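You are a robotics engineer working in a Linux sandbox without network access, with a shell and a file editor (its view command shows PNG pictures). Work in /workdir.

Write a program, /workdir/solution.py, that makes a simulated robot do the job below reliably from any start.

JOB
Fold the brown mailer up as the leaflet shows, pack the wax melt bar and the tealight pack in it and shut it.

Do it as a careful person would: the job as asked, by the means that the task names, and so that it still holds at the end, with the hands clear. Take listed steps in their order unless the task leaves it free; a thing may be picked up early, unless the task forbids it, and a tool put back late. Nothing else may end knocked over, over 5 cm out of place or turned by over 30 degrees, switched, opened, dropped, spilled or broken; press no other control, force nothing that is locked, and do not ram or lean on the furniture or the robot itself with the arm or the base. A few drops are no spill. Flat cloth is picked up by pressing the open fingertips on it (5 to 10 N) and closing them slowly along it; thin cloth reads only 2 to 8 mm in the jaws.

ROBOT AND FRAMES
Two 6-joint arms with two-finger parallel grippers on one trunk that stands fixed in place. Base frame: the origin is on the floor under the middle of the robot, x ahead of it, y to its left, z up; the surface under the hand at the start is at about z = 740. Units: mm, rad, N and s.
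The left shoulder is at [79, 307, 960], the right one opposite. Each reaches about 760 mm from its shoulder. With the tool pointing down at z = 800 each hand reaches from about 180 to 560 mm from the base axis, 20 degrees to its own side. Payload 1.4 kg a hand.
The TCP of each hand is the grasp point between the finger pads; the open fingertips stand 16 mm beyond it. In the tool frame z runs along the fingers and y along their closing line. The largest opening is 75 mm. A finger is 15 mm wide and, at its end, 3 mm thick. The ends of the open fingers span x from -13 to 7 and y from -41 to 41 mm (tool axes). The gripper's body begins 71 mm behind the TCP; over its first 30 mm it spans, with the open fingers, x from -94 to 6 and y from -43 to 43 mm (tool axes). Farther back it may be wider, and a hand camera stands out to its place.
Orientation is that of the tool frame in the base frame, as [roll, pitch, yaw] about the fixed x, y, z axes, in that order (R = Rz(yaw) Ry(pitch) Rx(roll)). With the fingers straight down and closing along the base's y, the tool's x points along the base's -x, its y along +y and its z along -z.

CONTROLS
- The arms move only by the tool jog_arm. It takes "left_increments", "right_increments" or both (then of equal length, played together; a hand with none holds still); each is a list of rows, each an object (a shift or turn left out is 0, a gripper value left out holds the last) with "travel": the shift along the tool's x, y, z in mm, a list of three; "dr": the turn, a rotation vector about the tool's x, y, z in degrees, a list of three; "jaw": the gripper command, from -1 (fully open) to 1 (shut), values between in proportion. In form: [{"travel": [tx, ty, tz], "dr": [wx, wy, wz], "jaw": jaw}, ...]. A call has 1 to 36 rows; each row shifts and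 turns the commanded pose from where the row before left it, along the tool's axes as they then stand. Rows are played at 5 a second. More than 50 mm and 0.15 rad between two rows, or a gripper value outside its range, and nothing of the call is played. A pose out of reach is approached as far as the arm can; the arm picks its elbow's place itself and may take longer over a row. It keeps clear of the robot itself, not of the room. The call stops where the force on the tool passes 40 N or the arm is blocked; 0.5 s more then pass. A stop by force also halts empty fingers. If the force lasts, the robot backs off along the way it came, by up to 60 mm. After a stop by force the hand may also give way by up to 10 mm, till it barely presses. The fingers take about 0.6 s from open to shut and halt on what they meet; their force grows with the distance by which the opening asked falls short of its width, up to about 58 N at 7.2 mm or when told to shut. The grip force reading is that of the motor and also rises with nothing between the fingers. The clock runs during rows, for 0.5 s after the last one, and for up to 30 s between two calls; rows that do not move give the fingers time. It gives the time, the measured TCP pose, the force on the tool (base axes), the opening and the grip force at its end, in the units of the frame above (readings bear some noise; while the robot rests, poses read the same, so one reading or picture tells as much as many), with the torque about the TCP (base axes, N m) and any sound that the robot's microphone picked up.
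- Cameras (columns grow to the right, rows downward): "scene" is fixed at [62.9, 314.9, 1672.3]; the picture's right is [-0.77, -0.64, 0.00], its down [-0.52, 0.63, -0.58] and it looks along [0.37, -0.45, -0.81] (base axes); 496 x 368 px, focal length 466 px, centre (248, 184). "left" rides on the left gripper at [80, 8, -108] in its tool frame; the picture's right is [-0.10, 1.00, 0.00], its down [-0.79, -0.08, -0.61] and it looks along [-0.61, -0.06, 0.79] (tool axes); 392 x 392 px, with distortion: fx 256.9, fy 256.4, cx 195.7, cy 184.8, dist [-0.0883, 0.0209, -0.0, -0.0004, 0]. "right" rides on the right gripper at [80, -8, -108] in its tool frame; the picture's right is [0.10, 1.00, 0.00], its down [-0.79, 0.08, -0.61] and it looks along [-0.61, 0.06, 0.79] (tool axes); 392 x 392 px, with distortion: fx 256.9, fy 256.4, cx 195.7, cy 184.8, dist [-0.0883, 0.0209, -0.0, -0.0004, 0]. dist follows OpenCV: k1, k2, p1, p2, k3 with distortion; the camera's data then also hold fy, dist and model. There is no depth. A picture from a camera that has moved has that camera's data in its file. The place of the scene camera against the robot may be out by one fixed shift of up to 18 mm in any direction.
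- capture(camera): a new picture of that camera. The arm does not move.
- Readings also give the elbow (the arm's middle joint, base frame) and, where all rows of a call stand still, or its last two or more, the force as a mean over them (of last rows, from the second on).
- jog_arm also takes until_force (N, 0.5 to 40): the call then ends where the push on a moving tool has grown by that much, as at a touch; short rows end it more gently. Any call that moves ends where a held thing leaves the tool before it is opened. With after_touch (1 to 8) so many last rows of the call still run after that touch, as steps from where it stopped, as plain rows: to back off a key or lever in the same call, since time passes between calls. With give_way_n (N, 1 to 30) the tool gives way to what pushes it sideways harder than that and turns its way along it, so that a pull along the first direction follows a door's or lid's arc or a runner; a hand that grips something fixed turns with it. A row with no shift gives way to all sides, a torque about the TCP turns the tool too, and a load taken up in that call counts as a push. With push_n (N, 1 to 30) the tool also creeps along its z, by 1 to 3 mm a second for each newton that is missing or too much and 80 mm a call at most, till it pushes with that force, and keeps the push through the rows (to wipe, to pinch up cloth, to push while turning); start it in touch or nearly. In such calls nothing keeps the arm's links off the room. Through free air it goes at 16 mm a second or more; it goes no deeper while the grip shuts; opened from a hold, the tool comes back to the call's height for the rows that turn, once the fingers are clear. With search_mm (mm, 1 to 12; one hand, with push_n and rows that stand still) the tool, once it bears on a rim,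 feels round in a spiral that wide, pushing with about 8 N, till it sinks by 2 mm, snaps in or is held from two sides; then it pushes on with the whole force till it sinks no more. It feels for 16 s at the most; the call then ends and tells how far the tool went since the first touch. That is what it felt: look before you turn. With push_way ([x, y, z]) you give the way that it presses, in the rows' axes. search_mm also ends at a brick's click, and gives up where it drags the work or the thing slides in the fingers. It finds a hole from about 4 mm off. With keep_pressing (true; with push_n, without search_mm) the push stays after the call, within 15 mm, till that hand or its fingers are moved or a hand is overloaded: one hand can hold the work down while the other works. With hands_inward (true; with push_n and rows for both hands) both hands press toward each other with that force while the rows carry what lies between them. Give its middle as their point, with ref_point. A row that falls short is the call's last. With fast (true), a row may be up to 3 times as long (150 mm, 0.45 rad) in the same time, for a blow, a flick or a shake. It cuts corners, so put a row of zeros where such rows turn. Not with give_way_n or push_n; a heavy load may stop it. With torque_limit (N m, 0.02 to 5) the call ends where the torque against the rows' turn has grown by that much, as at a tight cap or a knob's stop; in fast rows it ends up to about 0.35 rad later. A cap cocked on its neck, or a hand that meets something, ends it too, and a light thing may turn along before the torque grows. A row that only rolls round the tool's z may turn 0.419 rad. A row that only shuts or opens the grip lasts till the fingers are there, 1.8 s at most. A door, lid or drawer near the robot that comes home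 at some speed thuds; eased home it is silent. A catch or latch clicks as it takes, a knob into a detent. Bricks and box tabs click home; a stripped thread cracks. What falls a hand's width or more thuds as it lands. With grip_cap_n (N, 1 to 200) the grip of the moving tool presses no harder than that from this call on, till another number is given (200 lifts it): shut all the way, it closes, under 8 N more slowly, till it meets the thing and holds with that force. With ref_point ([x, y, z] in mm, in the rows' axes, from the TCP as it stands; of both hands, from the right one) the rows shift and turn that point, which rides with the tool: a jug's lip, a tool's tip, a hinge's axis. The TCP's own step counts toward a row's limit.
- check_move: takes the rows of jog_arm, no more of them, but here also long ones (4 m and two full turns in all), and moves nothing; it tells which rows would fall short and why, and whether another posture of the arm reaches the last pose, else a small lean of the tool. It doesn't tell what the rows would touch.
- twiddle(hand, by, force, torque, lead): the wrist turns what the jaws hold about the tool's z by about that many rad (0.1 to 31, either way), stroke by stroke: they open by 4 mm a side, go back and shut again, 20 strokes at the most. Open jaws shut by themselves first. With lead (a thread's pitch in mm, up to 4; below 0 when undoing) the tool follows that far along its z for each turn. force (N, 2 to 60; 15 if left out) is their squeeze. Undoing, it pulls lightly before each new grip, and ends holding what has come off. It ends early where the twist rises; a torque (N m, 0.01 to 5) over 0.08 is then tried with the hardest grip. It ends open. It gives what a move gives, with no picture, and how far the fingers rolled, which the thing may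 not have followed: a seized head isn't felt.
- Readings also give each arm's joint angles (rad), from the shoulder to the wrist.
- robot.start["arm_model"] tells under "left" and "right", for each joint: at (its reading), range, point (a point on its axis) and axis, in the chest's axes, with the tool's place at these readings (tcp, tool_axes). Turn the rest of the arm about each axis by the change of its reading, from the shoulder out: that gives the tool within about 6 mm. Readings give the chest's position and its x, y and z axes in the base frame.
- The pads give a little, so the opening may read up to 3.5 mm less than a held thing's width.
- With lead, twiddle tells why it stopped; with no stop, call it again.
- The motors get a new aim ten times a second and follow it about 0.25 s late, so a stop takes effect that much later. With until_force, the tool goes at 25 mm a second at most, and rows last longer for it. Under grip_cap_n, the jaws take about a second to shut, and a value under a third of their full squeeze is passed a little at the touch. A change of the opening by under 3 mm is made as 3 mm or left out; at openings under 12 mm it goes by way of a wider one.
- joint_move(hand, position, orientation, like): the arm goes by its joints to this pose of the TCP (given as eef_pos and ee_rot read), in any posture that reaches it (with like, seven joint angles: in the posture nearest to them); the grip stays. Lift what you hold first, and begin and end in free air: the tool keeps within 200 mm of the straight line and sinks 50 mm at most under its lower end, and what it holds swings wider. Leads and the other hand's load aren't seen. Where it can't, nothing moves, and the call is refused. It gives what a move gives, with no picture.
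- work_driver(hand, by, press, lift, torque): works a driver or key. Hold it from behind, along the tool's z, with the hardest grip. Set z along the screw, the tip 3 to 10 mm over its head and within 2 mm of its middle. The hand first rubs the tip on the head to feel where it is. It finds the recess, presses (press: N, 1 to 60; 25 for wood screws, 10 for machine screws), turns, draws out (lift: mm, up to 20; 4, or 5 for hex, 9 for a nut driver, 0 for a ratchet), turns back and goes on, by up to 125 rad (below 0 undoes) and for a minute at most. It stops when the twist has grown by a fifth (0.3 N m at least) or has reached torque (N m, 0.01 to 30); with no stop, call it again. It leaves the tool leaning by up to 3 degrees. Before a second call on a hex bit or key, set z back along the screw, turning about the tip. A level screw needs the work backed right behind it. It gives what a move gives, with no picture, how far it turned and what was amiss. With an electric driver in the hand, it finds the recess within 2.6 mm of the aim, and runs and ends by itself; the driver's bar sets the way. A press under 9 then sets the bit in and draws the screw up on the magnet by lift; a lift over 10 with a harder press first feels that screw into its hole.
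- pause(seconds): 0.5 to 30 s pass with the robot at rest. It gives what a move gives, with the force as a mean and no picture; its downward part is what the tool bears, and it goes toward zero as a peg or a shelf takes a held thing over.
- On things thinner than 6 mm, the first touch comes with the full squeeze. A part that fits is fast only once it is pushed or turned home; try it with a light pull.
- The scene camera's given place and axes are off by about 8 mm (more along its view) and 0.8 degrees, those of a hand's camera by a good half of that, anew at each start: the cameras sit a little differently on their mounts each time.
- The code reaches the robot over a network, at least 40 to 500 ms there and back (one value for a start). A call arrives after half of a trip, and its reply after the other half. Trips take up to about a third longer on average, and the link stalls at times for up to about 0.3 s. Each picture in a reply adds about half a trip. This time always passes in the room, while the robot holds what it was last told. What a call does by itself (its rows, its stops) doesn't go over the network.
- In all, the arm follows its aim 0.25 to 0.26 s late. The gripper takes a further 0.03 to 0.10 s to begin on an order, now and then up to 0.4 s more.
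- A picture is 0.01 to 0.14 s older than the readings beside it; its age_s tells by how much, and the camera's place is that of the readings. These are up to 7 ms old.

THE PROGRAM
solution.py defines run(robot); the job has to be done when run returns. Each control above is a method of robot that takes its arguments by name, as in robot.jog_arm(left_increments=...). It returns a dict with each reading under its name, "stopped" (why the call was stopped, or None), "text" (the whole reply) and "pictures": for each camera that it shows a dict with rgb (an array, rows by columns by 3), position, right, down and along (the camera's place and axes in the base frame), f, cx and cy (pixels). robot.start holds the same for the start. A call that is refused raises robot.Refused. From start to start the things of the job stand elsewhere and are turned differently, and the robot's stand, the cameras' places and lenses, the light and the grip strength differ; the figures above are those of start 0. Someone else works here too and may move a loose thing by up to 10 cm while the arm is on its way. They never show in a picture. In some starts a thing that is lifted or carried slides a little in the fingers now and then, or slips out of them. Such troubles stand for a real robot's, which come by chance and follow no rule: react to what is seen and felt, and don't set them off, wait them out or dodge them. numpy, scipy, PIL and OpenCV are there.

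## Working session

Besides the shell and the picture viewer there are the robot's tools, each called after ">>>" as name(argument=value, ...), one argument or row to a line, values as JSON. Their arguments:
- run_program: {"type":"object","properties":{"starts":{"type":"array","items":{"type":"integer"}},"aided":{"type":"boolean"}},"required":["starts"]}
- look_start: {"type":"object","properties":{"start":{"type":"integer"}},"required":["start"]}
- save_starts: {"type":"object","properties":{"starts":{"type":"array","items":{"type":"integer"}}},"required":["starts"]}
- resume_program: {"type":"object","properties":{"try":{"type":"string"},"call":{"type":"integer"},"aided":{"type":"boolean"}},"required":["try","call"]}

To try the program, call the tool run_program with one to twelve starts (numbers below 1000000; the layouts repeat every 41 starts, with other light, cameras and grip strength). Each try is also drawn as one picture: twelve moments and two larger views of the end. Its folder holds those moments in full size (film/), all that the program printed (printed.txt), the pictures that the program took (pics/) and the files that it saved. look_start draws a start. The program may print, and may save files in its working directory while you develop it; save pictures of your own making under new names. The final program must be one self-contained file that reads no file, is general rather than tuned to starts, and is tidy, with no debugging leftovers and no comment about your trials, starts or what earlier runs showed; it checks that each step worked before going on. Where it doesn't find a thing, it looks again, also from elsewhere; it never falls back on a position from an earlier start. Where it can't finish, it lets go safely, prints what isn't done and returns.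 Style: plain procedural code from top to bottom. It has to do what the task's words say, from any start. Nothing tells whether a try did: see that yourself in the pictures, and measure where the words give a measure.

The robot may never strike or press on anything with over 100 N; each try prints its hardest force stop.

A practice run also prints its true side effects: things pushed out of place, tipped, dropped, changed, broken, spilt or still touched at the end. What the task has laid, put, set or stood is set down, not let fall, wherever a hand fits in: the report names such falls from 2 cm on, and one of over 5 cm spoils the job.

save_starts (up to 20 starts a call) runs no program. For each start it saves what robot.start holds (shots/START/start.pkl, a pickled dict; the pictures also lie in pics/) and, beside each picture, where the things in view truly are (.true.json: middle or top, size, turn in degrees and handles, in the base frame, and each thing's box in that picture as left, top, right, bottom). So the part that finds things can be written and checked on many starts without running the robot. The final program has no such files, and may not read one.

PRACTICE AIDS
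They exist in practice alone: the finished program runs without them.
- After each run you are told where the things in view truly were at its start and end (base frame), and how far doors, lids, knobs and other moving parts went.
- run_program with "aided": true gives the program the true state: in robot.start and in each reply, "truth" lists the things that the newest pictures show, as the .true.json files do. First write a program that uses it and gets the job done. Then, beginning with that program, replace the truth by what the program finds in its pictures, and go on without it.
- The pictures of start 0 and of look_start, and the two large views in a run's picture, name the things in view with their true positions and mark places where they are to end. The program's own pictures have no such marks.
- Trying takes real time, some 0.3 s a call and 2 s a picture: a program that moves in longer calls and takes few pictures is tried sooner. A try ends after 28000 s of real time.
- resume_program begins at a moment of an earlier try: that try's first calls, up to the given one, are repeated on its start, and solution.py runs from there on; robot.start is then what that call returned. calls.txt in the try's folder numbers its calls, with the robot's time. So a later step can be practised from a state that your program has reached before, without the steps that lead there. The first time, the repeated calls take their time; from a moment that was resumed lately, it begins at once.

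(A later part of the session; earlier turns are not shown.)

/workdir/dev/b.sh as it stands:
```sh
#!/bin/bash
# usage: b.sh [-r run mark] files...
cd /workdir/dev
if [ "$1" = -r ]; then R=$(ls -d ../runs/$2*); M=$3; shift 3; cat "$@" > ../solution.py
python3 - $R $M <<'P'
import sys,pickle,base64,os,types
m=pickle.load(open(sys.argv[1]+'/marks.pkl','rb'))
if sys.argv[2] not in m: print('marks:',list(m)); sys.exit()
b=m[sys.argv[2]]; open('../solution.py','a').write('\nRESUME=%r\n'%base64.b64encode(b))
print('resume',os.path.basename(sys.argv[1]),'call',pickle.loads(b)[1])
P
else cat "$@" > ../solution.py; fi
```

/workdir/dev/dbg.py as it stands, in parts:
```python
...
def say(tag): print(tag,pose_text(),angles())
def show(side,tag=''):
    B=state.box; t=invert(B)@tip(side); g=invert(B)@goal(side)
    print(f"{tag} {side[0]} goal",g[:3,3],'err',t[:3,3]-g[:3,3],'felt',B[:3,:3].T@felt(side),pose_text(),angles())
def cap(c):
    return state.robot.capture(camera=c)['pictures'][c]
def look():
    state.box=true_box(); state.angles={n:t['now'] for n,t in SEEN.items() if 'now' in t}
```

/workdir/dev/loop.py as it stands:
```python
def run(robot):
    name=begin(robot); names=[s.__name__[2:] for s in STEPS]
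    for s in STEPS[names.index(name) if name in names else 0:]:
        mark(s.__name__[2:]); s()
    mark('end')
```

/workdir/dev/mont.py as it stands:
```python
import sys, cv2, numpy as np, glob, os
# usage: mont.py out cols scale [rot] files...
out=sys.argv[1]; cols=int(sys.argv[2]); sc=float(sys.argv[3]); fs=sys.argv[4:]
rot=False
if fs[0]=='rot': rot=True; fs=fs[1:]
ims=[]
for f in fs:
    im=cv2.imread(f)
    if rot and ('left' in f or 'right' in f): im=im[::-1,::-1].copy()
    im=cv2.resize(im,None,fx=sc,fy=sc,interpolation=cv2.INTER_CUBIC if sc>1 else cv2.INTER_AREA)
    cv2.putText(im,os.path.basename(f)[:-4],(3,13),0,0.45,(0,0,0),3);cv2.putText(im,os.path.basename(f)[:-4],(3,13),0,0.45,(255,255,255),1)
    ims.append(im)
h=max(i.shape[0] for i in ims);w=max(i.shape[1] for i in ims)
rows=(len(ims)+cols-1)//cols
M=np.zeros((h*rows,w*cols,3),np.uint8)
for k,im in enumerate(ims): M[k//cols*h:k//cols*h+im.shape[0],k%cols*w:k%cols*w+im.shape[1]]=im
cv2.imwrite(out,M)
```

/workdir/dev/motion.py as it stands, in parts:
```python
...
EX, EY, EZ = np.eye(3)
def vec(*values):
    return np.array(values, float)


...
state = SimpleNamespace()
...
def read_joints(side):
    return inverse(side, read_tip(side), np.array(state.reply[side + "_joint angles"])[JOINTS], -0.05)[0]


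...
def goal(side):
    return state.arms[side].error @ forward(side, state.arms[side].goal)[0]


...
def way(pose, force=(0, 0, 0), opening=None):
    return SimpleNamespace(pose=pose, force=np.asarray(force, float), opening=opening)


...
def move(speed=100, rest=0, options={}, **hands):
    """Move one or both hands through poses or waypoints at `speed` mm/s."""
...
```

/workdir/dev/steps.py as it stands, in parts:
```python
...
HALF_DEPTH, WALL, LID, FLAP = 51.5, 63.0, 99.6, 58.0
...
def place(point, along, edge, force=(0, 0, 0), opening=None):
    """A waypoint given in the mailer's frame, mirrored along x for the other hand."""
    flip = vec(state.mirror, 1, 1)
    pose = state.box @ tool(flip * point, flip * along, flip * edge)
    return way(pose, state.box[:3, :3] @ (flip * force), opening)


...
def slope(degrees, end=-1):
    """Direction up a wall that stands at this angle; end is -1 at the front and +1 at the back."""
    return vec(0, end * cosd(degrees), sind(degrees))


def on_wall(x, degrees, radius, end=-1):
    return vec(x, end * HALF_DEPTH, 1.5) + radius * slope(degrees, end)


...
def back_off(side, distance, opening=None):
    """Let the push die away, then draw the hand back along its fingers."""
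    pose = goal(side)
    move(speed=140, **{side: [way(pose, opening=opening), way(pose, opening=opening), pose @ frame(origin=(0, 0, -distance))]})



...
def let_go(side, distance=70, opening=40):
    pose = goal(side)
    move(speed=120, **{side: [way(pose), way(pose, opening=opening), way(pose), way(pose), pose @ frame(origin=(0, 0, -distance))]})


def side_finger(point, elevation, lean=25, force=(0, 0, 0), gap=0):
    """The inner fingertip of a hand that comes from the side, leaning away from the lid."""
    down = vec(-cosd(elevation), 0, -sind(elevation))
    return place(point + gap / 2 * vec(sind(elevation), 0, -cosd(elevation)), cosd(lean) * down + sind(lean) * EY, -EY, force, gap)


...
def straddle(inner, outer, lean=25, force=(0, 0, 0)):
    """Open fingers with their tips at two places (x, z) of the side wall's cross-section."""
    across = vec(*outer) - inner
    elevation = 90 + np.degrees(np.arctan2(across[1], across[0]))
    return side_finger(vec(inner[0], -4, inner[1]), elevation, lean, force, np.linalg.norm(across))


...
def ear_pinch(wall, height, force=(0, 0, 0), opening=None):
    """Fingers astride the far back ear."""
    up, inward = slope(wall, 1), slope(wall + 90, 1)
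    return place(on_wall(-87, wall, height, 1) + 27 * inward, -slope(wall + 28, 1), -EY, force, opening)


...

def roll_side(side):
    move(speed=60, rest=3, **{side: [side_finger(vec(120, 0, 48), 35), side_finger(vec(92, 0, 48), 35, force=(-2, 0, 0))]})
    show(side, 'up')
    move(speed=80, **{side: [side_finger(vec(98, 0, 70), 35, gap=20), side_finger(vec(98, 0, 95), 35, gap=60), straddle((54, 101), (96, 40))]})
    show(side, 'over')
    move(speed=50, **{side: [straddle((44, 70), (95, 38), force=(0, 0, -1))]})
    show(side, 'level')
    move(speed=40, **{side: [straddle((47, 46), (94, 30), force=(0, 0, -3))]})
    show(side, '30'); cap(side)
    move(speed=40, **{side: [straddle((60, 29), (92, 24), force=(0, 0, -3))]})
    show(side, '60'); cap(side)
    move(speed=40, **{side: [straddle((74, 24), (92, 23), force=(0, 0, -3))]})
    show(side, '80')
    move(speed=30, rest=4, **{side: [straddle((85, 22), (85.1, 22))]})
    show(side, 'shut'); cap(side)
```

>>> resume_program(
  try="042_start35",
  call=163,
  aided=true,
)

```text
start 35: the program ran to its end; ended at 361 s after 19 calls; force stops 0; side effects: order box right back ear is still touched; order box lid is still touched; order box left dust is still touched; order box left inner is still touched; picture: runs/043_start35/film.png
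truly, at the start (base frame, mm): brown mailer middle [486.0, 11.0, 741.0], turned -92.0 degrees; wax melt bar middle [470.0, 294.0, 749.0], turned -107.0 degrees; brown mailer inside top [490.0, 10.0, 743.0], turned -92.0 degrees; tealight pack middle [482.0, -339.0, 749.0], turned -95.0 degrees; brown mailer left front ear middle [407.0, 120.0, 741.0], turned to -0.0 degrees (shut 90.0, open 0.0); brown mailer front wall middle [403.0, 13.0, 741.0], turned to 0.0 degrees (shut 90.0, open 0.0); brown mailer left outer wall middle [489.0, 130.0, 741.0], turned to -0.0 degrees (shut 90.0, open 0.0); brown mailer left wall top middle [490.0, 165.0, 741.0], turned to -0.0 degrees (shut 90.0, open 0.0); brown mailer left inner wall middle [491.0, 199.0, 741.0], turned to -0.0 degrees (shut 90.0, open 0.0); brown mailer right front ear middle [401.0, -95.0, 741.0], turned to -0.0 degrees (shut 90.0, open 0.0); brown mailer left back ear middle [570.0, 116.0, 741.0], turned to 0.0 degrees (shut 90.0, open 0.0); brown mailer back wall middle [569.0, 8.0, 741.0], turned to -0.0 degrees (shut 90.0, open 0.0); brown mailer right outer wall middle [482.0, -109.0, 741.0], turned to -0.0 degrees (shut 90.0, open 0.0); brown mailer right wall top middle [481.0, -144.0, 741.0], turned to -0.0 degrees (shut 90.0, open 0.0); brown mailer right back ear middle [564.0, -99.0, 741.0], turned to 0.0 degrees (shut 90.0, open 0.0); brown mailer right inner wall middle [480.0, -178.0, 741.0], turned to -0.0 degrees (shut 90.0, open 0.0)
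truly, at the end (base frame, mm): brown mailer middle [403.0, -95.0, 741.0], turned -58.0 degrees; wax melt bar middle [465.0, 261.0, 749.0], turned -107.0 degrees; brown mailer right back ear middle [469.0, -142.0, 771.0], turned to 116.3 degrees (shut 90.0, open 0.0); brown mailer left inner wall middle [335.0, 15.0, 832.0], turned to 14.1 degrees (shut 90.0, open 0.0); brown mailer right outer wall middle [467.0, -196.0, 742.0], turned to 0.0 degrees (shut 90.0, open 0.0); brown mailer left wall top middle [339.0, 9.0, 799.0], turned to 4.8 degrees (shut 90.0, open 0.0); brown mailer back wall middle [447.0, -68.0, 773.0], turned to 91.3 degrees (shut 90.0, open 0.0); brown mailer left lid wing middle [389.0, 13.0, 854.0], turned to 13.1 degrees (shut 90.0, open 0.0); brown mailer right lid wing middle [499.0, -153.0, 854.0], turned to 0.0 degrees (shut 90.0, open 0.0); brown mailer front wall middle [357.0, -124.0, 773.0], turned to 84.5 degrees (shut 90.0, open 0.0); brown mailer right wall top middle [486.0, -226.0, 742.0], turned to -0.0 degrees (shut 90.0, open 0.0); brown mailer lid middle [446.0, -68.0, 854.0], turned to -1.3 degrees (shut 90.0, open 0.0); brown mailer left outer wall middle [348.0, -6.0, 769.0], turned to 59.3 degrees (shut 90.0, open 0.0); brown mailer left back ear middle [382.0, -7.0, 771.0], turned to 87.8 degrees (shut 90.0, open 0.0); brown mailer left front ear middle [331.0, -39.0, 774.0], turned to 86.8 degrees (shut 90.0, open 0.0); brown mailer right inner wall middle [504.0, -255.0, 742.0], turned to 0.0 degrees (shut 90.0, open 0.0)
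truly, parts that move: brown mailer left front ear turns from 90 (shut) to 0 (open) degrees: -0 at the start, -7 to 147.6 on the way, 86.8 at the end; brown mailer front wall turns from 90 (shut) to 0 (open) degrees: 0 at the start, 0 to 92.8 on the way, 84.5 at the end; brown mailer left outer wall turns from 90 (shut) to 0 (open) degrees: -0 at the start, -0.1 to 91.6 on the way, 59.3 at the end; brown mailer left wall top turns from 90 (shut) to 0 (open) degrees: -0 at the start, -11.2 to 15.4 on the way, 4.8 at the end; brown mailer left inner wall turns from 90 (shut) to 0 (open) degrees: -0 at the start, -9.7 to 30 on the way, 14.1 at the end; brown mailer right front ear turns from 90 (shut) to 0 (open) degrees: -0 at the start, -6.6 to 151.7 on the way, 89 at the end; brown mailer left back ear turns from 90 (shut) to 0 (open) degrees: 0 at the start, -0.7 to 135.5 on the way, 87.8 at the end; brown mailer back wall turns from 90 (shut) to 0 (open) degrees: -0 at the start, -0 to 92.7 on the way, 91.3 at the end
sq 99 [418 -36 741 y-80 t0] bw=86 fw=85 lbe=81 lfe=87 liw=1 low=43 lt=2 l=6 rbe=88 rfe=89 row=1? tf=-1?
sq 105 [418 -36 741 y-80 t0] bw=92 fw=85 lbe=87 lfe=87 liw=1 low=43 lt=2 l=6 rbe=88 rfe=88 row=1? tf=-1?
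up l goal [-92.  -0.  48.] err [-5.9 -4.2 -3.4] felt [12.5  4.1 -7.5] [418 -40 742 y-79 t0] bw=92 fw=85 lbe=89 lfe=87 liw=-10 llw=-1 low=77 lt=-11 l=6 rbe=89 rfe=89 row=1? tf=-1?
over l goal [-75.   -4.   70.5] err [-28.  -16.1 -33. ] felt [16.   5.5 -7.3] [417 -67 742 y-74 t1] bw=93 fw=85 lbe=89 lfe=87 liw=-8 low=74 lt=-7 l=4 rbe=98 rfe=102 row=1? tf=-1?
level l goal [-69.5  -4.   54. ] err [-35.4 -22.2 -27. ] felt [  8.    3.7 -10. ] [417 -82 742 y-70 t0] bw=92 fw=85 lbe=88 lfe=87 liw=10 llw=1 low=60 lt=9 l=2 rbe=105 rfe=108 row=1? tf=-1?
30 l goal [-70.5  -4.   38. ] err [-52.5 -17.3 -17.4] felt [ 6.2  2.  -9.1] [417 -80 741 y-71 t0] bw=92 fw=85 lbe=88 lfe=87 liw=24 llw=1 low=50 lt=15 l=2 rbe=105 rfe=107 row=1? tf=-1?
60 l goal [-76.   -4.   26.5] err [-56.9 -11.9 -11.3] felt [ 5.6 -0.1 -3.5] [418 -80 741 y-71 t0] bw=92 fw=85 lbe=88 lfe=87 liw=30 llw=1 low=47 lt=15 l=2 rbe=104 rfe=106 row=1? tf=-1?
80 l goal [-83.   -4.   23.5] err [-56.   -4.8  -5.5] felt [ 5.2 -1.6 -0.1] [418 -81 741 y-72 t0] bw=92 fw=85 lbe=88 lfe=87 liw=14 llw=-2 low=59 lt=5 l=1 rbe=104 rfe=106 row=1? tf=-1?
shut l goal [-85.1  -4.   22. ] err [-60.3  -0.5  -0. ] felt [ 6.9 -1.7  3. ] [418 -82 741 y-72 t0] bw=92 fw=85 lbe=88 lfe=87 liw=14 llw=-6 low=59 lt=5 l=1 rbe=104 rfe=106 row=1? tf=-1?
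0.0
loose [418 -82 741 y-72 t0] bw=92 fw=85 lbe=88 lfe=87 liw=14 llw=-6 low=59 lt=5 l=1 rbe=104 rfe=106 row=1? tf=-1?
open [403 -95 741 y-58 t0] bw=91 fw=84 lbe=88 lfe=87 liw=14 llw=13 low=59 lt=5 l=-1 rbe=116 rfe=89 row=1? tf=-1?
```

```bash
cd /workdir/dev; python3 - <<'E'
s=open('steps.py').read()
a=s.index("def roll_side")
s=s[:a]+'''def push_lid_back(side, peak):
    def finger(degrees, radius=85):
        point = on_wall(25, 90, WALL, 1) + radius * slope(90 - degrees, 1) + 4 * slope(180 - degrees, 1)
        return place(point, vec(-0.45, 0.6, -0.66), -EY, opening=0)

    move(speed=150, **{side: [place(vec(150, -30, 170), vec(-0.6, 0.45, -0.66), -EY, opening=0), finger(-25)]})
    move(speed=70, rest=12, **{side: [finger(a) for a in np.linspace(-10, peak, 5)]})
    say('lid back')
    move(speed=150, **{side: [finger(0), finger(-20), place(vec(150, -30, 170), vec(-0.6, 0.45, -0.66), -EY), side_finger(vec(205, 0, 110), 40), side_finger(vec(190, 0, 50), 35)]})


def roll_side(side):
    move(speed=60, **{side: [side_finger(vec(130, 0, 48), 35), side_finger(vec(102, 0, 48), 35)]})
    show(side, 'up')
    move(speed=80, **{side: [side_finger(vec(108, 0, 70), 35, gap=20), side_finger(vec(110, 0, 95), 35, gap=60), straddle((60, 101), (102, 40))]})
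    show(side, 'over')
    move(speed=50, **{side: [straddle((46, 70), (97, 38), force=(0, 0, -1))]})
    show(side, 'level')
    move(speed=40, **{side: [straddle((47, 46), (94, 30), force=(0, 0, -3))]})
    show(side, '30'); cap(side)
    move(speed=40, **{side: [straddle((60, 29), (92, 24), force=(0, 0, -3))]})
    show(side, '60'); cap(side)
    move(speed=40, **{side: [straddle((74, 24), (92, 23), force=(0, 0, -3))]})
    show(side, '80')
    move(speed=30, rest=4, **{side: [straddle((85, 22), (85.1, 22))]})
    show(side, 'shut'); cap(side)
'''
open('steps.py','w').write(s)
E
cat > e21.py <<'E'
STRICT=False
def s_roll():
    for a in (99,104):
        move(speed=40,rest=2,right=ear_pinch(a,30,(0,0,-12))); cap('left'); say('sq %d'%a)
    cap('left'); look()
    push_lid_back('left',48); cap('left'); look(); say('lid')
def s_roll2():
    roll_side('left'); print(state.reply['left_opening'])
def s_open():
    g=goal('left')
    move(rest=4,left=way(g,(0,0,-3),opening=20)); say('loose'); 
    let_go('left',80); say('open'); cap('right'); cap('left')
STEPS=[s_roll,s_roll2,s_open]
E
./b.sh -r 042_start35 roll motion.py dbg.py steps.py e21.py loop.py
```

```text
resume 042_start35 call 163
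```

>>> resume_program(
  try="042_start35",
  call=163,
  aided=true,
)

```text
start 35: the program ran to its end; ended at 373 s after 23 calls; force stops 0; side effects: order box right back ear is still touched; picture: runs/044_start35/film.png
truly, at the start (base frame, mm): brown mailer middle [486.0, 11.0, 741.0], turned -92.0 degrees; wax melt bar middle [470.0, 294.0, 749.0], turned -107.0 degrees; brown mailer inside top [490.0, 10.0, 743.0], turned -92.0 degrees; tealight pack middle [482.0, -339.0, 749.0], turned -95.0 degrees; brown mailer left front ear middle [407.0, 120.0, 741.0], turned to -0.0 degrees (shut 90.0, open 0.0); brown mailer front wall middle [403.0, 13.0, 741.0], turned to 0.0 degrees (shut 90.0, open 0.0); brown mailer left outer wall middle [489.0, 130.0, 741.0], turned to -0.0 degrees (shut 90.0, open 0.0); brown mailer left wall top middle [490.0, 165.0, 741.0], turned to -0.0 degrees (shut 90.0, open 0.0); brown mailer left inner wall middle [491.0, 199.0, 741.0], turned to -0.0 degrees (shut 90.0, open 0.0); brown mailer right front ear middle [401.0, -95.0, 741.0], turned to -0.0 degrees (shut 90.0, open 0.0); brown mailer left back ear middle [570.0, 116.0, 741.0], turned to 0.0 degrees (shut 90.0, open 0.0); brown mailer back wall middle [569.0, 8.0, 741.0], turned to -0.0 degrees (shut 90.0, open 0.0); brown mailer right outer wall middle [482.0, -109.0, 741.0], turned to -0.0 degrees (shut 90.0, open 0.0); brown mailer right wall top middle [481.0, -144.0, 741.0], turned to -0.0 degrees (shut 90.0, open 0.0); brown mailer right back ear middle [564.0, -99.0, 741.0], turned to 0.0 degrees (shut 90.0, open 0.0); brown mailer right inner wall middle [480.0, -178.0, 741.0], turned to -0.0 degrees (shut 90.0, open 0.0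)
truly, at the end (base frame, mm): brown mailer middle [416.0, -36.0, 741.0], turned -79.0 degrees; wax melt bar middle [465.0, 261.0, 749.0], turned -107.0 degrees; tealight pack middle [482.0, -339.0, 749.0], turned -95.0 degrees; brown mailer right back ear middle [460.0, -115.0, 771.0], turned to 88.5 degrees (shut 90.0, open 0.0); brown mailer right front ear middle [401.0, -126.0, 773.0], turned to 88.4 degrees (shut 90.0, open 0.0); brown mailer right outer wall middle [438.0, -154.0, 742.0], turned to 0.7 degrees (shut 90.0, open 0.0); brown mailer left inner wall middle [398.0, 63.0, 815.0], turned to 36.7 degrees (shut 90.0, open 0.0); brown mailer left front ear middle [369.0, 43.0, 773.0], turned to 87.1 degrees (shut 90.0, open 0.0); brown mailer right wall top middle [445.0, -188.0, 742.0], turned to 0.0 degrees (shut 90.0, open 0.0); brown mailer left wall top middle [393.0, 89.0, 794.0], turned to 56.3 degrees (shut 90.0, open 0.0); brown mailer right lid wing middle [498.0, -123.0, 852.0], turned to 0.0 degrees (shut 90.0, open 0.0); brown mailer back wall middle [466.0, -27.0, 773.0], turned to 91.2 degrees (shut 90.0, open 0.0); brown mailer left outer wall middle [396.0, 70.0, 766.0], turned to 50.8 degrees (shut 90.0, open 0.0); brown mailer front wall middle [363.0, -46.0, 773.0], turned to 84.9 degrees (shut 90.0, open 0.0); brown mailer left back ear middle [428.0, 53.0, 771.0], turned to 87.2 degrees (shut 90.0, open 0.0); brown mailer right inner wall middle [451.0, -222.0, 743.0], turned to 0.0 degrees (shut 90.0, open 0.0)
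truly, parts that move: brown mailer left front ear turns from 90 (shut) to 0 (open) degrees: -0 at the start, -0 to 90.1 on the way, 87.1 at the end; brown mailer front wall turns from 90 (shut) to 0 (open) degrees: 0 at the start, 0 to 85.7 on the way, 84.9 at the end; brown mailer left outer wall turns from 90 (shut) to 0 (open) degrees: -0 at the start, -0 to 90.4 on the way, 50.8 at the end; brown mailer left wall top turns from 90 (shut) to 0 (open) degrees: -0 at the start, -0 to 97.8 on the way, 56.3 at the end; brown mailer left inner wall turns from 90 (shut) to 0 (open) degrees: -0 at the start, -0 to 68.8 on the way, 36.7 at the end; brown mailer right front ear turns from 90 (shut) to 0 (open) degrees: -0 at the start, -0 to 88.8 on the way, 88.4 at the end; brown mailer left back ear turns from 90 (shut) to 0 (open) degrees: 0 at the start, 0 to 90 on the way, 87.2 at the end; brown mailer back wall turns from 90 (shut) to 0 (open) degrees: -0 at the start, -0 to 91.2 on the way, 91.2 at the end
sq 99 [418 -36 741 y-80 t0] bw=86 fw=85 lbe=81 lfe=87 liw=1 low=43 lt=2 l=6? rbe=88 rfe=89 row=1 tf=-1?
sq 104 [418 -36 741 y-80 t0] bw=91 fw=85 lbe=86 lfe=87 liw=1 low=43 lt=2 l=6? rbe=88 rfe=89 row=1 tf=-1?
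lid back [418 -36 741 y-80 t0] bw=91 fw=85 lbe=86 lfe=87? liw=1? low=43? lt=2 l=-38 rbe=88 rfe=89 row=1 tf=-2
lid [418 -36 741 y-80 t0] bw=91 fw=85 lbe=86? lfe=87 liw=1 low=46 lt=2 l=-18 rbe=88 rfe=89 row=1 tf=-2?
up l goal [-102.   -0.   48.] err [ 6.2 -0.4 10.5] felt [ 4.1  2.5 -4.3] [418 -36 741 y-80 t0] bw=91 fw=85 lbe=89 lfe=89 liw=1 low=86 lt=2 l=-18? rbe=88 rfe=89 row=1 tf=-2?
over l goal [-81.   -4.   70.5] err [-2.5  0.8 -0.4] felt [ 5.8  2.  -3.2] [417 -36 741 y-80 t0] bw=91 fw=85 lbe=90 lfe=90 liw=13 low=90 lt=24 l=-18? rbe=88 rfe=88 row=1 tf=-2?
level l goal [-71.5  -4.   54. ] err [3.9 1.7 3.6] felt [ 1.8  1.2 -5.9] [417 -36 741 y-80 t0] bw=91 fw=85 lbe=90 lfe=90 liw=12 low=90 lt=67 l=-18? rbe=88 rfe=88 row=1 tf=-2?
30 l goal [-70.5  -4.   38. ] err [2.8 0.4 0.5] felt [-0.7 -0.  -4.5] [417 -36 741 y-80 t0] bw=91 fw=85 lbe=90 lfe=90 liw=18 low=90 lt=96 l=-18? rbe=88 rfe=88 row=1 tf=-2?
60 l goal [-76.   -4.   26.5] err [ 0.9 -0.3 -0.1] felt [-0.5 -0.1 -3.8] [417 -36 741 y-80 t0] bw=91 fw=86 lbe=90 lfe=90 liw=50 low=90 lt=98 l=-18? rbe=88 rfe=88 row=1 tf=-2?
80 l goal [-83.   -4.   23.5] err [ 3.6 -0.4  2.5] felt [-1.2  0.2 -3.5] [417 -36 741 y-80 t0] bw=91 fw=86 lbe=90 lfe=89 liw=63 low=90 lt=98 l=-18? rbe=88 rfe=88 tf=-2?
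shut l goal [-85.1  -4.   22. ] err [ 5.6 -2.2  5.1] felt [-1.7  0.8 -0.9] [416 -37 741 y-79 t0] bw=91 fw=86 lbe=89 lfe=89 liw=66 low=89 lt=96 l=-18? rbe=89 rfe=88 tf=-2?
20.4
loose [417 -36 741 y-80 t0] bw=91 fw=86 lbe=89 lfe=89 liw=69 low=89 lt=94 l=-18? rbe=88 rfe=88 tf=-2?
open [416 -36 741 y-79 t0] bw=91 fw=85 lbe=87 lfe=87 liw=37 low=51 lt=56 l=-18? rbe=88 rfe=88 tf=-2?
```

```bash
cd /workdir/dev; python3 - <<'E'
s=open('steps.py').read()
a=s.index("    move(speed=40, **{side: [straddle((47, 46), (94, 30)")
s=s[:a]+'''    move(speed=40, **{side: [straddle((47, 46), (94, 30), force=(0, 0, -2)), straddle((56, 26), (92, 21), force=(0, 0, -1))]})
    show(side, '60')
    move(speed=30, **{side: [straddle((62, 20), (92, 19))]})
    show(side, '65'); cap(side)
    for x, z, f in ((68, 22, 2), (74, 25, 4), (80, 28, 6), (82, 28, 8), (82, 20, 6), (82, 14, 5)):
        move(speed=30, **{side: [straddle((x, z), (x + 30, z - 1), force=(f, 0, 0))]})
        show(side, 'S1')
    move(speed=30, rest=4, **{side: [straddle((85, 22), (85.1, 22))]})
    show(side, 'shut'); cap(side)
'''
open('steps.py','w').write(s)
E
./b.sh -r 044_start35 roll2 motion.py dbg.py steps.py e21.py loop.py
```

```text
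resume 044_start35 call 172
```

>>> resume_program(
  try="044_start35",
  call=172,
  aided=true,
)

```text
start 35: the program ran to its end; ended at 378 s after 18 calls; force stops 0; side effects: order box right front ear is still touched; order box right back ear is still touched; picture: runs/045_start35/film.png
truly, at the start (base frame, mm): brown mailer middle [486.0, 11.0, 741.0], turned -92.0 degrees; wax melt bar middle [470.0, 294.0, 749.0], turned -107.0 degrees; brown mailer inside top [490.0, 10.0, 743.0], turned -92.0 degrees; tealight pack middle [482.0, -339.0, 749.0], turned -95.0 degrees; brown mailer left front ear middle [407.0, 120.0, 741.0], turned to -0.0 degrees (shut 90.0, open 0.0); brown mailer front wall middle [403.0, 13.0, 741.0], turned to 0.0 degrees (shut 90.0, open 0.0); brown mailer left outer wall middle [489.0, 130.0, 741.0], turned to -0.0 degrees (shut 90.0, open 0.0); brown mailer left wall top middle [490.0, 165.0, 741.0], turned to -0.0 degrees (shut 90.0, open 0.0); brown mailer left inner wall middle [491.0, 199.0, 741.0], turned to -0.0 degrees (shut 90.0, open 0.0); brown mailer right front ear middle [401.0, -95.0, 741.0], turned to -0.0 degrees (shut 90.0, open 0.0); brown mailer left back ear middle [570.0, 116.0, 741.0], turned to 0.0 degrees (shut 90.0, open 0.0); brown mailer back wall middle [569.0, 8.0, 741.0], turned to -0.0 degrees (shut 90.0, open 0.0); brown mailer right outer wall middle [482.0, -109.0, 741.0], turned to -0.0 degrees (shut 90.0, open 0.0); brown mailer right wall top middle [481.0, -144.0, 741.0], turned to -0.0 degrees (shut 90.0, open 0.0); brown mailer right back ear middle [564.0, -99.0, 741.0], turned to 0.0 degrees (shut 90.0, open 0.0); brown mailer right inner wall middle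 [480.0, -178.0, 741.0], turned to -0.0 degrees (shut 90.0, open 0.0)
truly, at the end (base frame, mm): brown mailer middle [411.0, -23.0, 741.0], turned -79.0 degrees; wax melt bar middle [465.0, 261.0, 749.0], turned -107.0 degrees; brown mailer inside top [415.0, -23.0, 743.0], turned -79.0 degrees; tealight pack middle [482.0, -339.0, 749.0], turned -95.0 degrees; brown mailer right back ear middle [455.0, -103.0, 771.0], turned to 85.6 degrees (shut 90.0, open 0.0); brown mailer right front ear middle [396.0, -115.0, 773.0], turned to 83.7 degrees (shut 90.0, open 0.0); brown mailer right outer wall middle [433.0, -141.0, 742.0], turned to 0.6 degrees (shut 90.0, open 0.0); brown mailer left wall top middle [395.0, 60.0, 806.0], turned to 69.7 degrees (shut 90.0, open 0.0); brown mailer right wall top middle [440.0, -176.0, 742.0], turned to 0.0 degrees (shut 90.0, open 0.0); brown mailer left front ear middle [364.0, 54.0, 773.0], turned to 89.5 degrees (shut 90.0, open 0.0); brown mailer left inner wall middle [396.0, 56.0, 776.0], turned to 108.4 degrees (shut 90.0, open 0.0); brown mailer left outer wall middle [394.0, 63.0, 773.0], turned to 89.8 degrees (shut 90.0, open 0.0); brown mailer right lid wing middle [493.0, -110.0, 852.0], turned to 0.0 degrees (shut 90.0, open 0.0); brown mailer back wall middle [461.0, -14.0, 773.0], turned to 91.1 degrees (shut 90.0, open 0.0); brown mailer front wall middle [358.0, -34.0, 773.0], turned to 85.2 degrees (shut 90.0, open 0.0); brown mailer right inner wall middle [446.0, -209.0, 743.0], turned to 0.0 degrees (shut 90.0, open 0.0)
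truly, parts that move: brown mailer left front ear turns from 90 (shut) to 0 (open) degrees: -0 at the start, -0 to 90.1 on the way, 89.5 at the end; brown mailer front wall turns from 90 (shut) to 0 (open) degrees: 0 at the start, 0 to 85.8 on the way, 85.2 at the end; brown mailer left outer wall turns from 90 (shut) to 0 (open) degrees: -0 at the start, -0 to 90.4 on the way, 89.8 at the end; brown mailer left wall top turns from 90 (shut) to 0 (open) degrees: -0 at the start, -0 to 98.2 on the way, 69.7 at the end; brown mailer left inner wall turns from 90 (shut) to 0 (open) degrees: -0 at the start, -0 to 109.2 on the way, 108.4 at the end; brown mailer right front ear turns from 90 (shut) to 0 (open) degrees: -0 at the start, -0 to 88.8 on the way, 83.7 at the end; brown mailer left back ear turns from 90 (shut) to 0 (open) degrees: 0 at the start, 0 to 90 on the way, 89.5 at the end; brown mailer back wall turns from 90 (shut) to 0 (open) degrees: -0 at the start, -0 to 91.3 on the way, 91.1 at the end
up l goal [-102.   -0.   48.] err [ 6.2 -0.3 10.6] felt [ 4.   2.5 -4.3] [418 -36 741 y-80 t0] bw=91 fw=85 lbe=89 lfe=89 liw=1 low=86 lt=2 l=-18? rbe=88 rfe=89 row=1 tf=-2?
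over l goal [-81.   -4.   70.5] err [-2.4  1.  -0.5] felt [ 5.7  1.9 -3.1] [417 -36 741 y-80 t0] bw=91 fw=85 lbe=90 lfe=90 liw=13 low=90 lt=24 l=-18? rbe=88 rfe=88 row=1 tf=-2?
level l goal [-71.5  -4.   54. ] err [3.6 1.5 4. ] felt [ 2.1  1.4 -6.1] [417 -36 741 y-80 t0] bw=91 fw=85 lbe=90 lfe=90 liw=12 low=90 lt=68 l=-18? rbe=88 rfe=88 row=1 tf=-2?
60 l goal [-74.   -4.   23.5] err [0.4 2.9 5.3] felt [ 0.6  0.5 -4.5] [417 -36 741 y-80 t0] bw=91 fw=85 lbe=90 lfe=90 liw=47 low=90 lt=97 l=-18? rbe=88 rfe=88 tf=-2?
65 l goal [-77.   -4.   19.5] err [2.6 2.9 6.9] felt [ 0.2  0.5 -3.5] [417 -36 741 y-80 t0] bw=91 fw=86 lbe=90 lfe=90 liw=53 low=90 lt=98 l=-18? rbe=88 rfe=88 tf=-2?
S1 l goal [-83.   -4.   21.5] err [0.9 3.5 0.9] felt [-1.9 -0.5  0.3] [417 -36 741 y-80 t0] bw=91 fw=86 lbe=90 lfe=90 liw=61 low=90 lt=98 l=-18? rbe=88 rfe=88 tf=-2?
S1 l goal [-89.   -4.   24.5] err [-2.2  4.   0.3] felt [-3.6 -1.2  1. ] [417 -31 741 y-81 t0] bw=91 fw=86 lbe=89 lfe=89 liw=64 low=89 lt=97 l=-18? rbe=86 rfe=86 tf=-2?
S1 l goal [-95.   -4.   27.5] err [-7.4  2.9 -2.5] felt [-5.3 -1.7  2.3] [415 -22 741 y-82 t0] bw=91 fw=86 lbe=89 lfe=89 liw=64 low=89 lt=97 l=-18? rbe=84 rfe=83 tf=-2?
S1 l goal [-97.   -4.   27.5] err [-10.4   3.5  -2.4] felt [-7.  -1.8  2.3] [414 -18 742 y-82 t0] bw=91 fw=86 lbe=89 lfe=89 liw=64 low=89 lt=97 l=-18? rbe=82 rfe=81 tf=-2?
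S1 l goal [-97.   -4.   19.5] err [-9.9  3.5  4.7] felt [-3.8  1.1 -7.6] [414 -17 741 y-83 t0] bw=91 fw=86 lbe=89 lfe=89 liw=64 low=89 lt=97 l=-18? rbe=82 rfe=81 tf=-2?
S1 l goal [-97.   -4.   13.5] err [-7.3  4.7  6.6] felt [-2.9  1.3 -8.2] [414 -17 741 y-83 t0] bw=91 fw=86 lbe=89 lfe=89 liw=64 low=89 lt=97 l=-18? rbe=82 rfe=81 tf=-2?
shut l goal [-85.1  -4.   22. ] err [-14.   -4.6   0.4] felt [ 1.2  0.  -1.9] [411 -23 742 y-80 t0] bw=91 fw=86 lbe=90 lfe=90 liw=109 low=90 lt=71 l=-18? rbe=85 rfe=84 tf=-2?
8.6
loose [411 -23 741 y-80 t0] bw=91 fw=85 lbe=90 lfe=90 liw=109 low=90 lt=70 l=-18? rbe=85 rfe=84 tf=-2?
open [411 -23 741 y-79 t0] bw=91 fw=85 lbe=90 lfe=90 liw=108 low=90 lt=70 l=-18? rbe=86 rfe=84 tf=-2?
```

```bash
cd /workdir/dev; cat > e21.py <<'E'
STRICT=False
def s_end():
    cap('left'); look()
    f=lambda z,F=0: side_finger(vec(83,0,z),45,20,(0,0,-F))
    move(speed=100,left=[side_finger(vec(90,0,110),70,20),f(75)])
    move(speed=30,rest=1,left=f(66)); show('left','touch')
    state.arms['left'].goal=read_joints('left'); g=goal('left')
    for F in (3,6,10,15,20):
        move(rest=2,left=way(g,(0,0,-F))); show('left','F%d'%F)
    print(state.reply['text'][:300], list(state.reply))
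    back_off('left',60); cap('left'); cap('right'); say('off')
STEPS=[s_end]
E
./b.sh -r 045_start35 end motion.py dbg.py steps.py e21.py loop.py
```

```text
resume 045_start35 call 190
```

>>> resume_program(
  try="045_start35",
  call=190,
  aided=true,
)

```text
start 35: the program ran to its end; ended at 392 s after 11 calls; force stops 0; side effects: order box right front ear is still touched; order box right back ear is still touched; picture: runs/046_start35/film.png
truly, at the start (base frame, mm): brown mailer middle [486.0, 11.0, 741.0], turned -92.0 degrees; wax melt bar middle [470.0, 294.0, 749.0], turned -107.0 degrees; brown mailer inside top [490.0, 10.0, 743.0], turned -92.0 degrees; tealight pack middle [482.0, -339.0, 749.0], turned -95.0 degrees; brown mailer left front ear middle [407.0, 120.0, 741.0], turned to -0.0 degrees (shut 90.0, open 0.0); brown mailer front wall middle [403.0, 13.0, 741.0], turned to 0.0 degrees (shut 90.0, open 0.0); brown mailer left outer wall middle [489.0, 130.0, 741.0], turned to -0.0 degrees (shut 90.0, open 0.0); brown mailer left wall top middle [490.0, 165.0, 741.0], turned to -0.0 degrees (shut 90.0, open 0.0); brown mailer left inner wall middle [491.0, 199.0, 741.0], turned to -0.0 degrees (shut 90.0, open 0.0); brown mailer right front ear middle [401.0, -95.0, 741.0], turned to -0.0 degrees (shut 90.0, open 0.0); brown mailer left back ear middle [570.0, 116.0, 741.0], turned to 0.0 degrees (shut 90.0, open 0.0); brown mailer back wall middle [569.0, 8.0, 741.0], turned to -0.0 degrees (shut 90.0, open 0.0); brown mailer right outer wall middle [482.0, -109.0, 741.0], turned to -0.0 degrees (shut 90.0, open 0.0); brown mailer right wall top middle [481.0, -144.0, 741.0], turned to -0.0 degrees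 (shut 90.0, open 0.0); brown mailer right back ear middle [564.0, -99.0, 741.0], turned to 0.0 degrees (shut 90.0, open 0.0); brown mailer right inner wall middle [480.0, -178.0, 741.0], turned to -0.0 degrees (shut 90.0, open 0.0)
truly, at the end (base frame, mm): brown mailer middle [410.0, -23.0, 742.0], turned -79.0 degrees; wax melt bar middle [465.0, 261.0, 749.0], turned -107.0 degrees; brown mailer inside top [414.0, -22.0, 743.0], turned -79.0 degrees; tealight pack middle [482.0, -339.0, 749.0], turned -95.0 degrees; brown mailer right back ear middle [455.0, -102.0, 771.0], turned to 85.9 degrees (shut 90.0, open 0.0); brown mailer right front ear middle [396.0, -114.0, 773.0], turned to 84.0 degrees (shut 90.0, open 0.0); brown mailer right outer wall middle [433.0, -140.0, 742.0], turned to 0.6 degrees (shut 90.0, open 0.0); brown mailer left wall top middle [394.0, 61.0, 806.0], turned to 70.1 degrees (shut 90.0, open 0.0); brown mailer right wall top middle [440.0, -175.0, 742.0], turned to 0.0 degrees (shut 90.0, open 0.0); brown mailer right lid wing middle [493.0, -108.0, 852.0], turned to 0.0 degrees (shut 90.0, open 0.0); brown mailer left front ear middle [363.0, 55.0, 773.0], turned to 89.4 degrees (shut 90.0, open 0.0); brown mailer back wall middle [460.0, -13.0, 773.0], turned to 91.2 degrees (shut 90.0, open 0.0); brown mailer left outer wall middle [394.0, 64.0, 773.0], turned to 89.7 degrees (shut 90.0, open 0.0); brown mailer left inner wall middle [395.0, 56.0, 776.0], turned to 107.0 degrees (shut 90.0, open 0.0); brown mailer left lid wing middle [455.0, 88.0, 852.0], turned to 0.1 degrees (shut 90.0, open 0.0); brown mailer front wall middle [357.0, -33.0, 773.0], turned to 85.2 degrees (shut 90.0, open 0.0)
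truly, parts that move: brown mailer left front ear turns from 90 (shut) to 0 (open) degrees: -0 at the start, -0 to 90.1 on the way, 89.4 at the end; brown mailer front wall turns from 90 (shut) to 0 (open) degrees: 0 at the start, 0 to 85.8 on the way, 85.2 at the end; brown mailer left outer wall turns from 90 (shut) to 0 (open) degrees: -0 at the start, -0 to 90.4 on the way, 89.7 at the end; brown mailer left wall top turns from 90 (shut) to 0 (open) degrees: -0 at the start, -0 to 98.2 on the way, 70.1 at the end; brown mailer left inner wall turns from 90 (shut) to 0 (open) degrees: -0 at the start, -0 to 109.2 on the way, 107 at the end; brown mailer right front ear turns from 90 (shut) to 0 (open) degrees: -0 at the start, -0 to 88.8 on the way, 84 at the end; brown mailer left back ear turns from 90 (shut) to 0 (open) degrees: 0 at the start, 0 to 90 on the way, 89.5 at the end; brown mailer back wall turns from 90 (shut) to 0 (open) degrees: -0 at the start, -0 to 91.3 on the way, 91.2 at the end
touch l goal [-83.  -0.  66.] err [ 1.5 -1.5  0.1] felt [-2.4 -0.7  2.7] [411 -23 741 y-79 t0] bw=91 fw=85? lbe=90 lfe=90 liw=108 low=90 lt=70 l=-18? rbe=86 rfe=84 tf=-2?
F3 l goal [-81.5  -1.5  66.1] err [ 0.  -0.5 -1. ] felt [-1.9 -0.9 -0.8] [411 -23 741 y-79 t0] bw=91 fw=85? lbe=90 lfe=90 liw=108 low=90 lt=70 l=-18? rbe=86 rfe=84 tf=-2?
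F6 l goal [-81.5  -1.5  66.1] err [-0.8 -0.5 -1.8] felt [-2.8 -1.6 -3.4] [411 -23 741 y-79 t0] bw=91 fw=85? lbe=90 lfe=89 liw=107 low=90 lt=70 l=-18? rbe=86 rfe=84 tf=-2?
F10 l goal [-81.5  -1.5  66.1] err [-1.6 -0.8 -2.9] felt [-2.5 -1.5 -7.3] [411 -23 741 y-79 t0] bw=91 fw=85? lbe=90 lfe=89 liw=107 low=90 lt=70 l=-18? rbe=86 rfe=84 tf=-2?
F15 l goal [-81.5  -1.5  66.1] err [-2.6 -2.3 -4.8] felt [ -2.7  -1.5 -11.9] [411 -23 741 y-79 t0] bw=91 fw=85? lbe=90 lfe=89 liw=107 low=90 lt=71 l=-18? rbe=86 rfe=84 tf=-2?
STOP stopped in row 3 (left hand): the arm was blocked; the commanded pose is now the measured one
F20 l goal [-81.5  -2.   65.7] err [ 0.  0. -0.] felt [ 0.  -0.  -0.2] [411 -23 741 y-79 t0] bw=91 fw=85? lbe=90 lfe=89 liw=107 low=90 lt=70 l=-18? rbe=86 rfe=84 tf=-2?
time_s: 389.4
left_eef_pos: [386.0, 66.1, 816.1]
left_ee_rot: [-2.307, 0.241, -2.685]
left_force: [0.4, -0.3, -0.1]
left_mean force: [-0.45, -0.46, 19.19]
left_ft_torque: [-0.02, -0.06, 0.02]
left_opening: 0.0
left_finger_force: 43.4
left_joint angles: [0.386, 0.408, 0.0, 2.424, -0.483, 1.189, 0.897 ['stopped', 'text', 'time_s', 'left_eef_pos', 'left_ee_rot', 'left_force', 'left_mean force', 'left_ft_torque', 'left_opening', 'left_finger_force', 'left_joint angles', 'left_elbow', 'right_eef_pos', 'right_ee_rot', 'right_force', 'right_mean force', 'right_ft_torque', 'right_opening', 'right_finger_force', 'right_joint angles', 'right_elbow', "left joints allow a turn about the tool's z of", 'chest position', 'chest axes', 'stops so far', 'stopped in row 3 (left hand)', 'truth', 'pictures']
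off [410 -23 742 y-79 t0] bw=91 fw=85 lbe=90? lfe=89 liw=107 low=90 lt=70 l=-18? rbe=86 rfe=84 tf=-2?
```

```bash
cd /workdir/dev; P=../runs/046_start35/pics; python3 mont.py ../v/m.png 2 1.5 rot $(ls $P/*.png | grep -v /000_ | tail -2)
```

```text
(no output)
```

View /workdir/v/m.png

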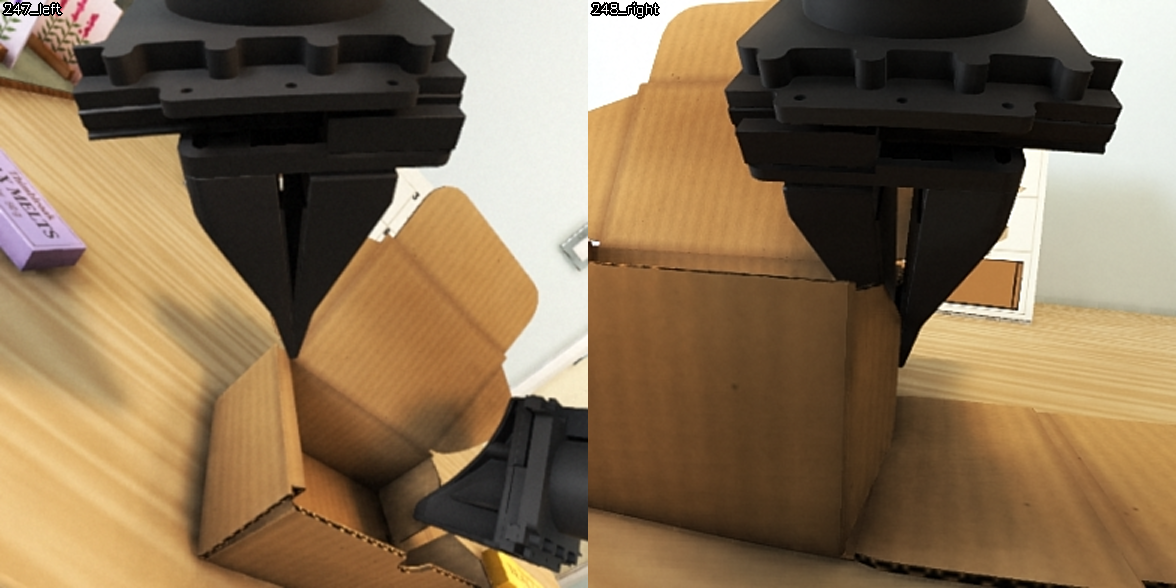

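```bash
cd /workdir/dev; cat > e21.py <<'E'
STRICT=False
def s_end():
    cap('left'); look()
    s=lambda z,gap,F=0,e=90: side_finger(vec(85-gap/2,0,z),e,25,(0,0,-F),gap)
    move(speed=100,left=[side_finger(vec(90,-20,130),70,20),s(90,35),s(42,35)])
    for capn in (5,8):
        move(rest=6,options=dict(grip_cap_n=capn),left=s(42,0)); show('left','cap%d'%capn); print(state.reply['left_opening'],state.reply['left_finger_force'])
        for z,F in ((38,8),(32,12),(22,15)):
            move(speed=25,rest=1,left=s(z,0,F)); show('left','slide')
        state.arms['left'].goal=read_joints('left'); g=goal('left')
        move(rest=3,left=[way(g),way(g,opening=30)]); say('open')
        move(speed=60,left=s(42,30))
    move(speed=60,rest=5,options=dict(grip_cap_n=200),left=s(42,0)); say('full')
    for e in (95,100,105):
        move(speed=30,rest=1,left=s(42,0,8,e)); show('left','pitch')
    move(speed=30,rest=1,left=s(42,0,8)); show('left','pitch')
    let_go('left',80); say('off')
STEPS=[s_end]
E
./b.sh -r 046_start35 end motion.py dbg.py steps.py e21.py loop.py
```

```text
resume 046_start35 call 201
```

>>> resume_program(
  try="046_start35",
  call=201,
  aided=true,
)

```text
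start 35: the program ran to its end; ended at 430 s after 20 calls; force stops 0; side effects: order box right front ear is still touched; order box right back ear is still touched; picture: runs/047_start35/film.png
truly, at the start (base frame, mm): brown mailer middle [486.0, 11.0, 741.0], turned -92.0 degrees; wax melt bar middle [470.0, 294.0, 749.0], turned -107.0 degrees; brown mailer inside top [490.0, 10.0, 743.0], turned -92.0 degrees; tealight pack middle [482.0, -339.0, 749.0], turned -95.0 degrees; brown mailer left front ear middle [407.0, 120.0, 741.0], turned to -0.0 degrees (shut 90.0, open 0.0); brown mailer front wall middle [403.0, 13.0, 741.0], turned to 0.0 degrees (shut 90.0, open 0.0); brown mailer left outer wall middle [489.0, 130.0, 741.0], turned to -0.0 degrees (shut 90.0, open 0.0); brown mailer left wall top middle [490.0, 165.0, 741.0], turned to -0.0 degrees (shut 90.0, open 0.0); brown mailer left inner wall middle [491.0, 199.0, 741.0], turned to -0.0 degrees (shut 90.0, open 0.0); brown mailer right front ear middle [401.0, -95.0, 741.0], turned to -0.0 degrees (shut 90.0, open 0.0); brown mailer left back ear middle [570.0, 116.0, 741.0], turned to 0.0 degrees (shut 90.0, open 0.0); brown mailer back wall middle [569.0, 8.0, 741.0], turned to -0.0 degrees (shut 90.0, open 0.0); brown mailer right outer wall middle [482.0, -109.0, 741.0], turned to -0.0 degrees (shut 90.0, open 0.0); brown mailer right wall top middle [481.0, -144.0, 741.0], turned to -0.0 degrees (shut 90.0, open 0.0); brown mailer right back ear middle [564.0, -99.0, 741.0], turned to 0.0 degrees (shut 90.0, open 0.0); brown mailer right inner wall middle [480.0, -178.0, 741.0], turned to -0.0 degrees (shut 90.0, open 0.0)
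truly, at the end (base frame, mm): brown mailer middle [413.0, -29.0, 742.0], turned -78.0 degrees; wax melt bar middle [465.0, 261.0, 749.0], turned -107.0 degrees; brown mailer inside top [417.0, -28.0, 743.0], turned -78.0 degrees; tealight pack middle [482.0, -339.0, 749.0], turned -95.0 degrees; brown mailer right back ear middle [458.0, -107.0, 772.0], turned to 88.2 degrees (shut 90.0, open 0.0); brown mailer right front ear middle [401.0, -119.0, 773.0], turned to 88.3 degrees (shut 90.0, open 0.0); brown mailer right outer wall middle [437.0, -146.0, 743.0], turned to 0.7 degrees (shut 90.0, open 0.0); brown mailer left wall top middle [395.0, 55.0, 805.0], turned to 82.1 degrees (shut 90.0, open 0.0); brown mailer right wall top middle [445.0, -181.0, 743.0], turned to 0.0 degrees (shut 90.0, open 0.0); brown mailer right lid wing middle [496.0, -113.0, 853.0], turned to 0.0 degrees (shut 90.0, open 0.0); brown mailer left front ear middle [366.0, 48.0, 772.0], turned to 89.4 degrees (shut 90.0, open 0.0); brown mailer back wall middle [462.0, -18.0, 774.0], turned to 91.2 degrees (shut 90.0, open 0.0); brown mailer left inner wall middle [396.0, 51.0, 775.0], turned to 97.1 degrees (shut 90.0, open 0.0); brown mailer left outer wall middle [394.0, 58.0, 773.0], turned to 89.6 degrees (shut 90.0, open 0.0); brown mailer front wall middle [361.0, -40.0, 773.0], turned to 88.6 degrees (shut 90.0, open 0.0); brown mailer left lid wing middle [455.0, 83.0, 852.0], turned to 0.1 degrees (shut 90.0, open 0.0)
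truly, parts that move: brown mailer left front ear turns from 90 (shut) to 0 (open) degrees: -0 at the start, -0 to 90 on the way, 89.4 at the end; brown mailer front wall turns from 90 (shut) to 0 (open) degrees: 0 at the start, 0 to 88.6 on the way, 88.6 at the end; brown mailer left outer wall turns from 90 (shut) to 0 (open) degrees: -0 at the start, -0 to 90.4 on the way, 89.6 at the end; brown mailer left wall top turns from 90 (shut) to 0 (open) degrees: -0 at the start, -0 to 94.2 on the way, 82.1 at the end; brown mailer left inner wall turns from 90 (shut) to 0 (open) degrees: -0 at the start, -0 to 110.1 on the way, 97.1 at the end; brown mailer right front ear turns from 90 (shut) to 0 (open) degrees: -0 at the start, -0 to 91 on the way, 88.3 at the end; brown mailer left back ear turns from 90 (shut) to 0 (open) degrees: 0 at the start, 0 to 0 on the way, 0 at the end; brown mailer back wall turns from 90 (shut) to 0 (open) degrees: -0 at the start, -0 to 91.2 on the way, 91.2 at the end
oal [-85.  -0.  42.] err [-2.6 -5.  -6.2] felt [ 0.1  0.9 -1.5] [411 -21 742 y-80 t0] bw=91 fw=85 lbe=90? lfe=90 liw=107 low=90 lt=70 l=-18? rbe=85 rfe=84 tf=-2?
10.7 4.9
slide l goal [-85.  -0.  38.] err [-3.3 -5.7 -4.9] felt [  0.3   1.3 -10.5] [411 -21 742 y-80 t0] bw=91 fw=85 lbe=90? lfe=90 liw=107 low=90 lt=70 l=-18? rbe=85 rfe=84 tf=-2?
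slide l goal [-85.  -0.  32.] err [-3.7 -6.  -6.8] felt [  0.1   0.9 -13.5] [411 -21 742 y-80 t0] bw=91 fw=85 lbe=90? lfe=90 liw=108 low=90 lt=69 l=-18? rbe=85 rfe=84 tf=-2?
slide l goal [-85.  -0.  22.] err [ -6.   -9.6 -19.5] felt [-1.3 -1.2 -9.5] [410 -20 741 y-79 t0] bw=91 fw=85 lbe=90? lfe=90 liw=110 low=90 lt=69 l=-18? rbe=85 rfe=84 tf=-2?
open [410 -21 741 y-79 t0] bw=91 fw=85 lbe=90? lfe=90 liw=110 low=90 lt=69 l=-18? rbe=85 rfe=84 tf=-2?
cap8 l goal [-85.  -0.  42.] err [-5.9  1.2 -6.2] felt [-0.4 -1.5  6.4] [411 -19 742 y-80 t0] bw=91 fw=85 lbe=90? lfe=90 liw=110 low=90 lt=70 l=-18? rbe=84 rfe=84 tf=-2?
9.0 19.9
slide l goal [-85.  -0.  38.] err [-6.3 -0.  -4.2] felt [  0.5   1.6 -11.6] [411 -19 742 y-80 t0] bw=91 fw=85 lbe=90? lfe=90 liw=110 low=90 lt=70 l=-18? rbe=84 rfe=84 tf=-2?
slide l goal [-85.  -0.  32.] err [-6.  -0.9  0.2] felt [  0.7   2.3 -17.9] [410 -19 742 y-80 t0] bw=91 fw=85 lbe=90? lfe=90 liw=105 low=90 lt=75 l=-18? rbe=84 rfe=84 tf=-2?
SOUND heard: click
slide l goal [-85.  -0.  22.] err [-8.2 -2.5  6.8] felt [  1.3   3.7 -25. ] [410 -19 742 y-80 t0] bw=91 fw=88 lbe=90? lfe=90 liw=98 low=90 lt=82 l=-18? rbe=84 rfe=84 tf=-2?
open [411 -19 741 y-80 t0] bw=91 fw=88 lbe=90? lfe=89 liw=97 low=90 lt=83 l=-18? rbe=84 rfe=84 tf=-2?
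full [411 -20 742 y-80 t0] bw=91 fw=88 lbe=90? lfe=90 liw=97 low=90 lt=84 l=-18? rbe=85 rfe=84 tf=-2?
pitch l goal [-85.  -0.  42.] err [ 3.  -7.4 -8.9] felt [-1.8 -0.2 -3.3] [413 -28 742 y-79 t0] bw=91 fw=88 lbe=90? lfe=90 liw=95 low=90 lt=86 l=-18? rbe=87 rfe=86 tf=-2?
pitch l goal [-85.  -0.  42.] err [10.5 -7.  -7.6] felt [-2.4  0.3 -3.1] [415 -36 742 y-79 t0] bw=91 fw=88 lbe=90? lfe=90 liw=92 low=90 lt=89 l=-18? rbe=89 rfe=89 tf=-2?
pitch l goal [-85.  -0.  42.] err [15.7 -7.2 -6.3] felt [-2.7  0.9 -3.3] [417 -42 743 y-78 t1] bw=91 fw=89 lbe=90? lfe=90 liw=86 low=90 lt=94 l=-18? rbe=91 rfe=91 tf=-2?
pitch l goal [-85.  -0.  42.] err [ 3.2 -6.3 -8.7] felt [-0.8 -0.2 -4. ] [413 -29 742 y-78 t0] bw=91 fw=89 lbe=90? lfe=89 liw=98 low=90 lt=82 l=-18? rbe=88 rfe=88 tf=-2?
off [413 -29 742 y-78 t0] bw=91 fw=89 lbe=90? lfe=89 liw=97 low=90 lt=82 l=-18? rbe=88 rfe=88 tf=-2?
```

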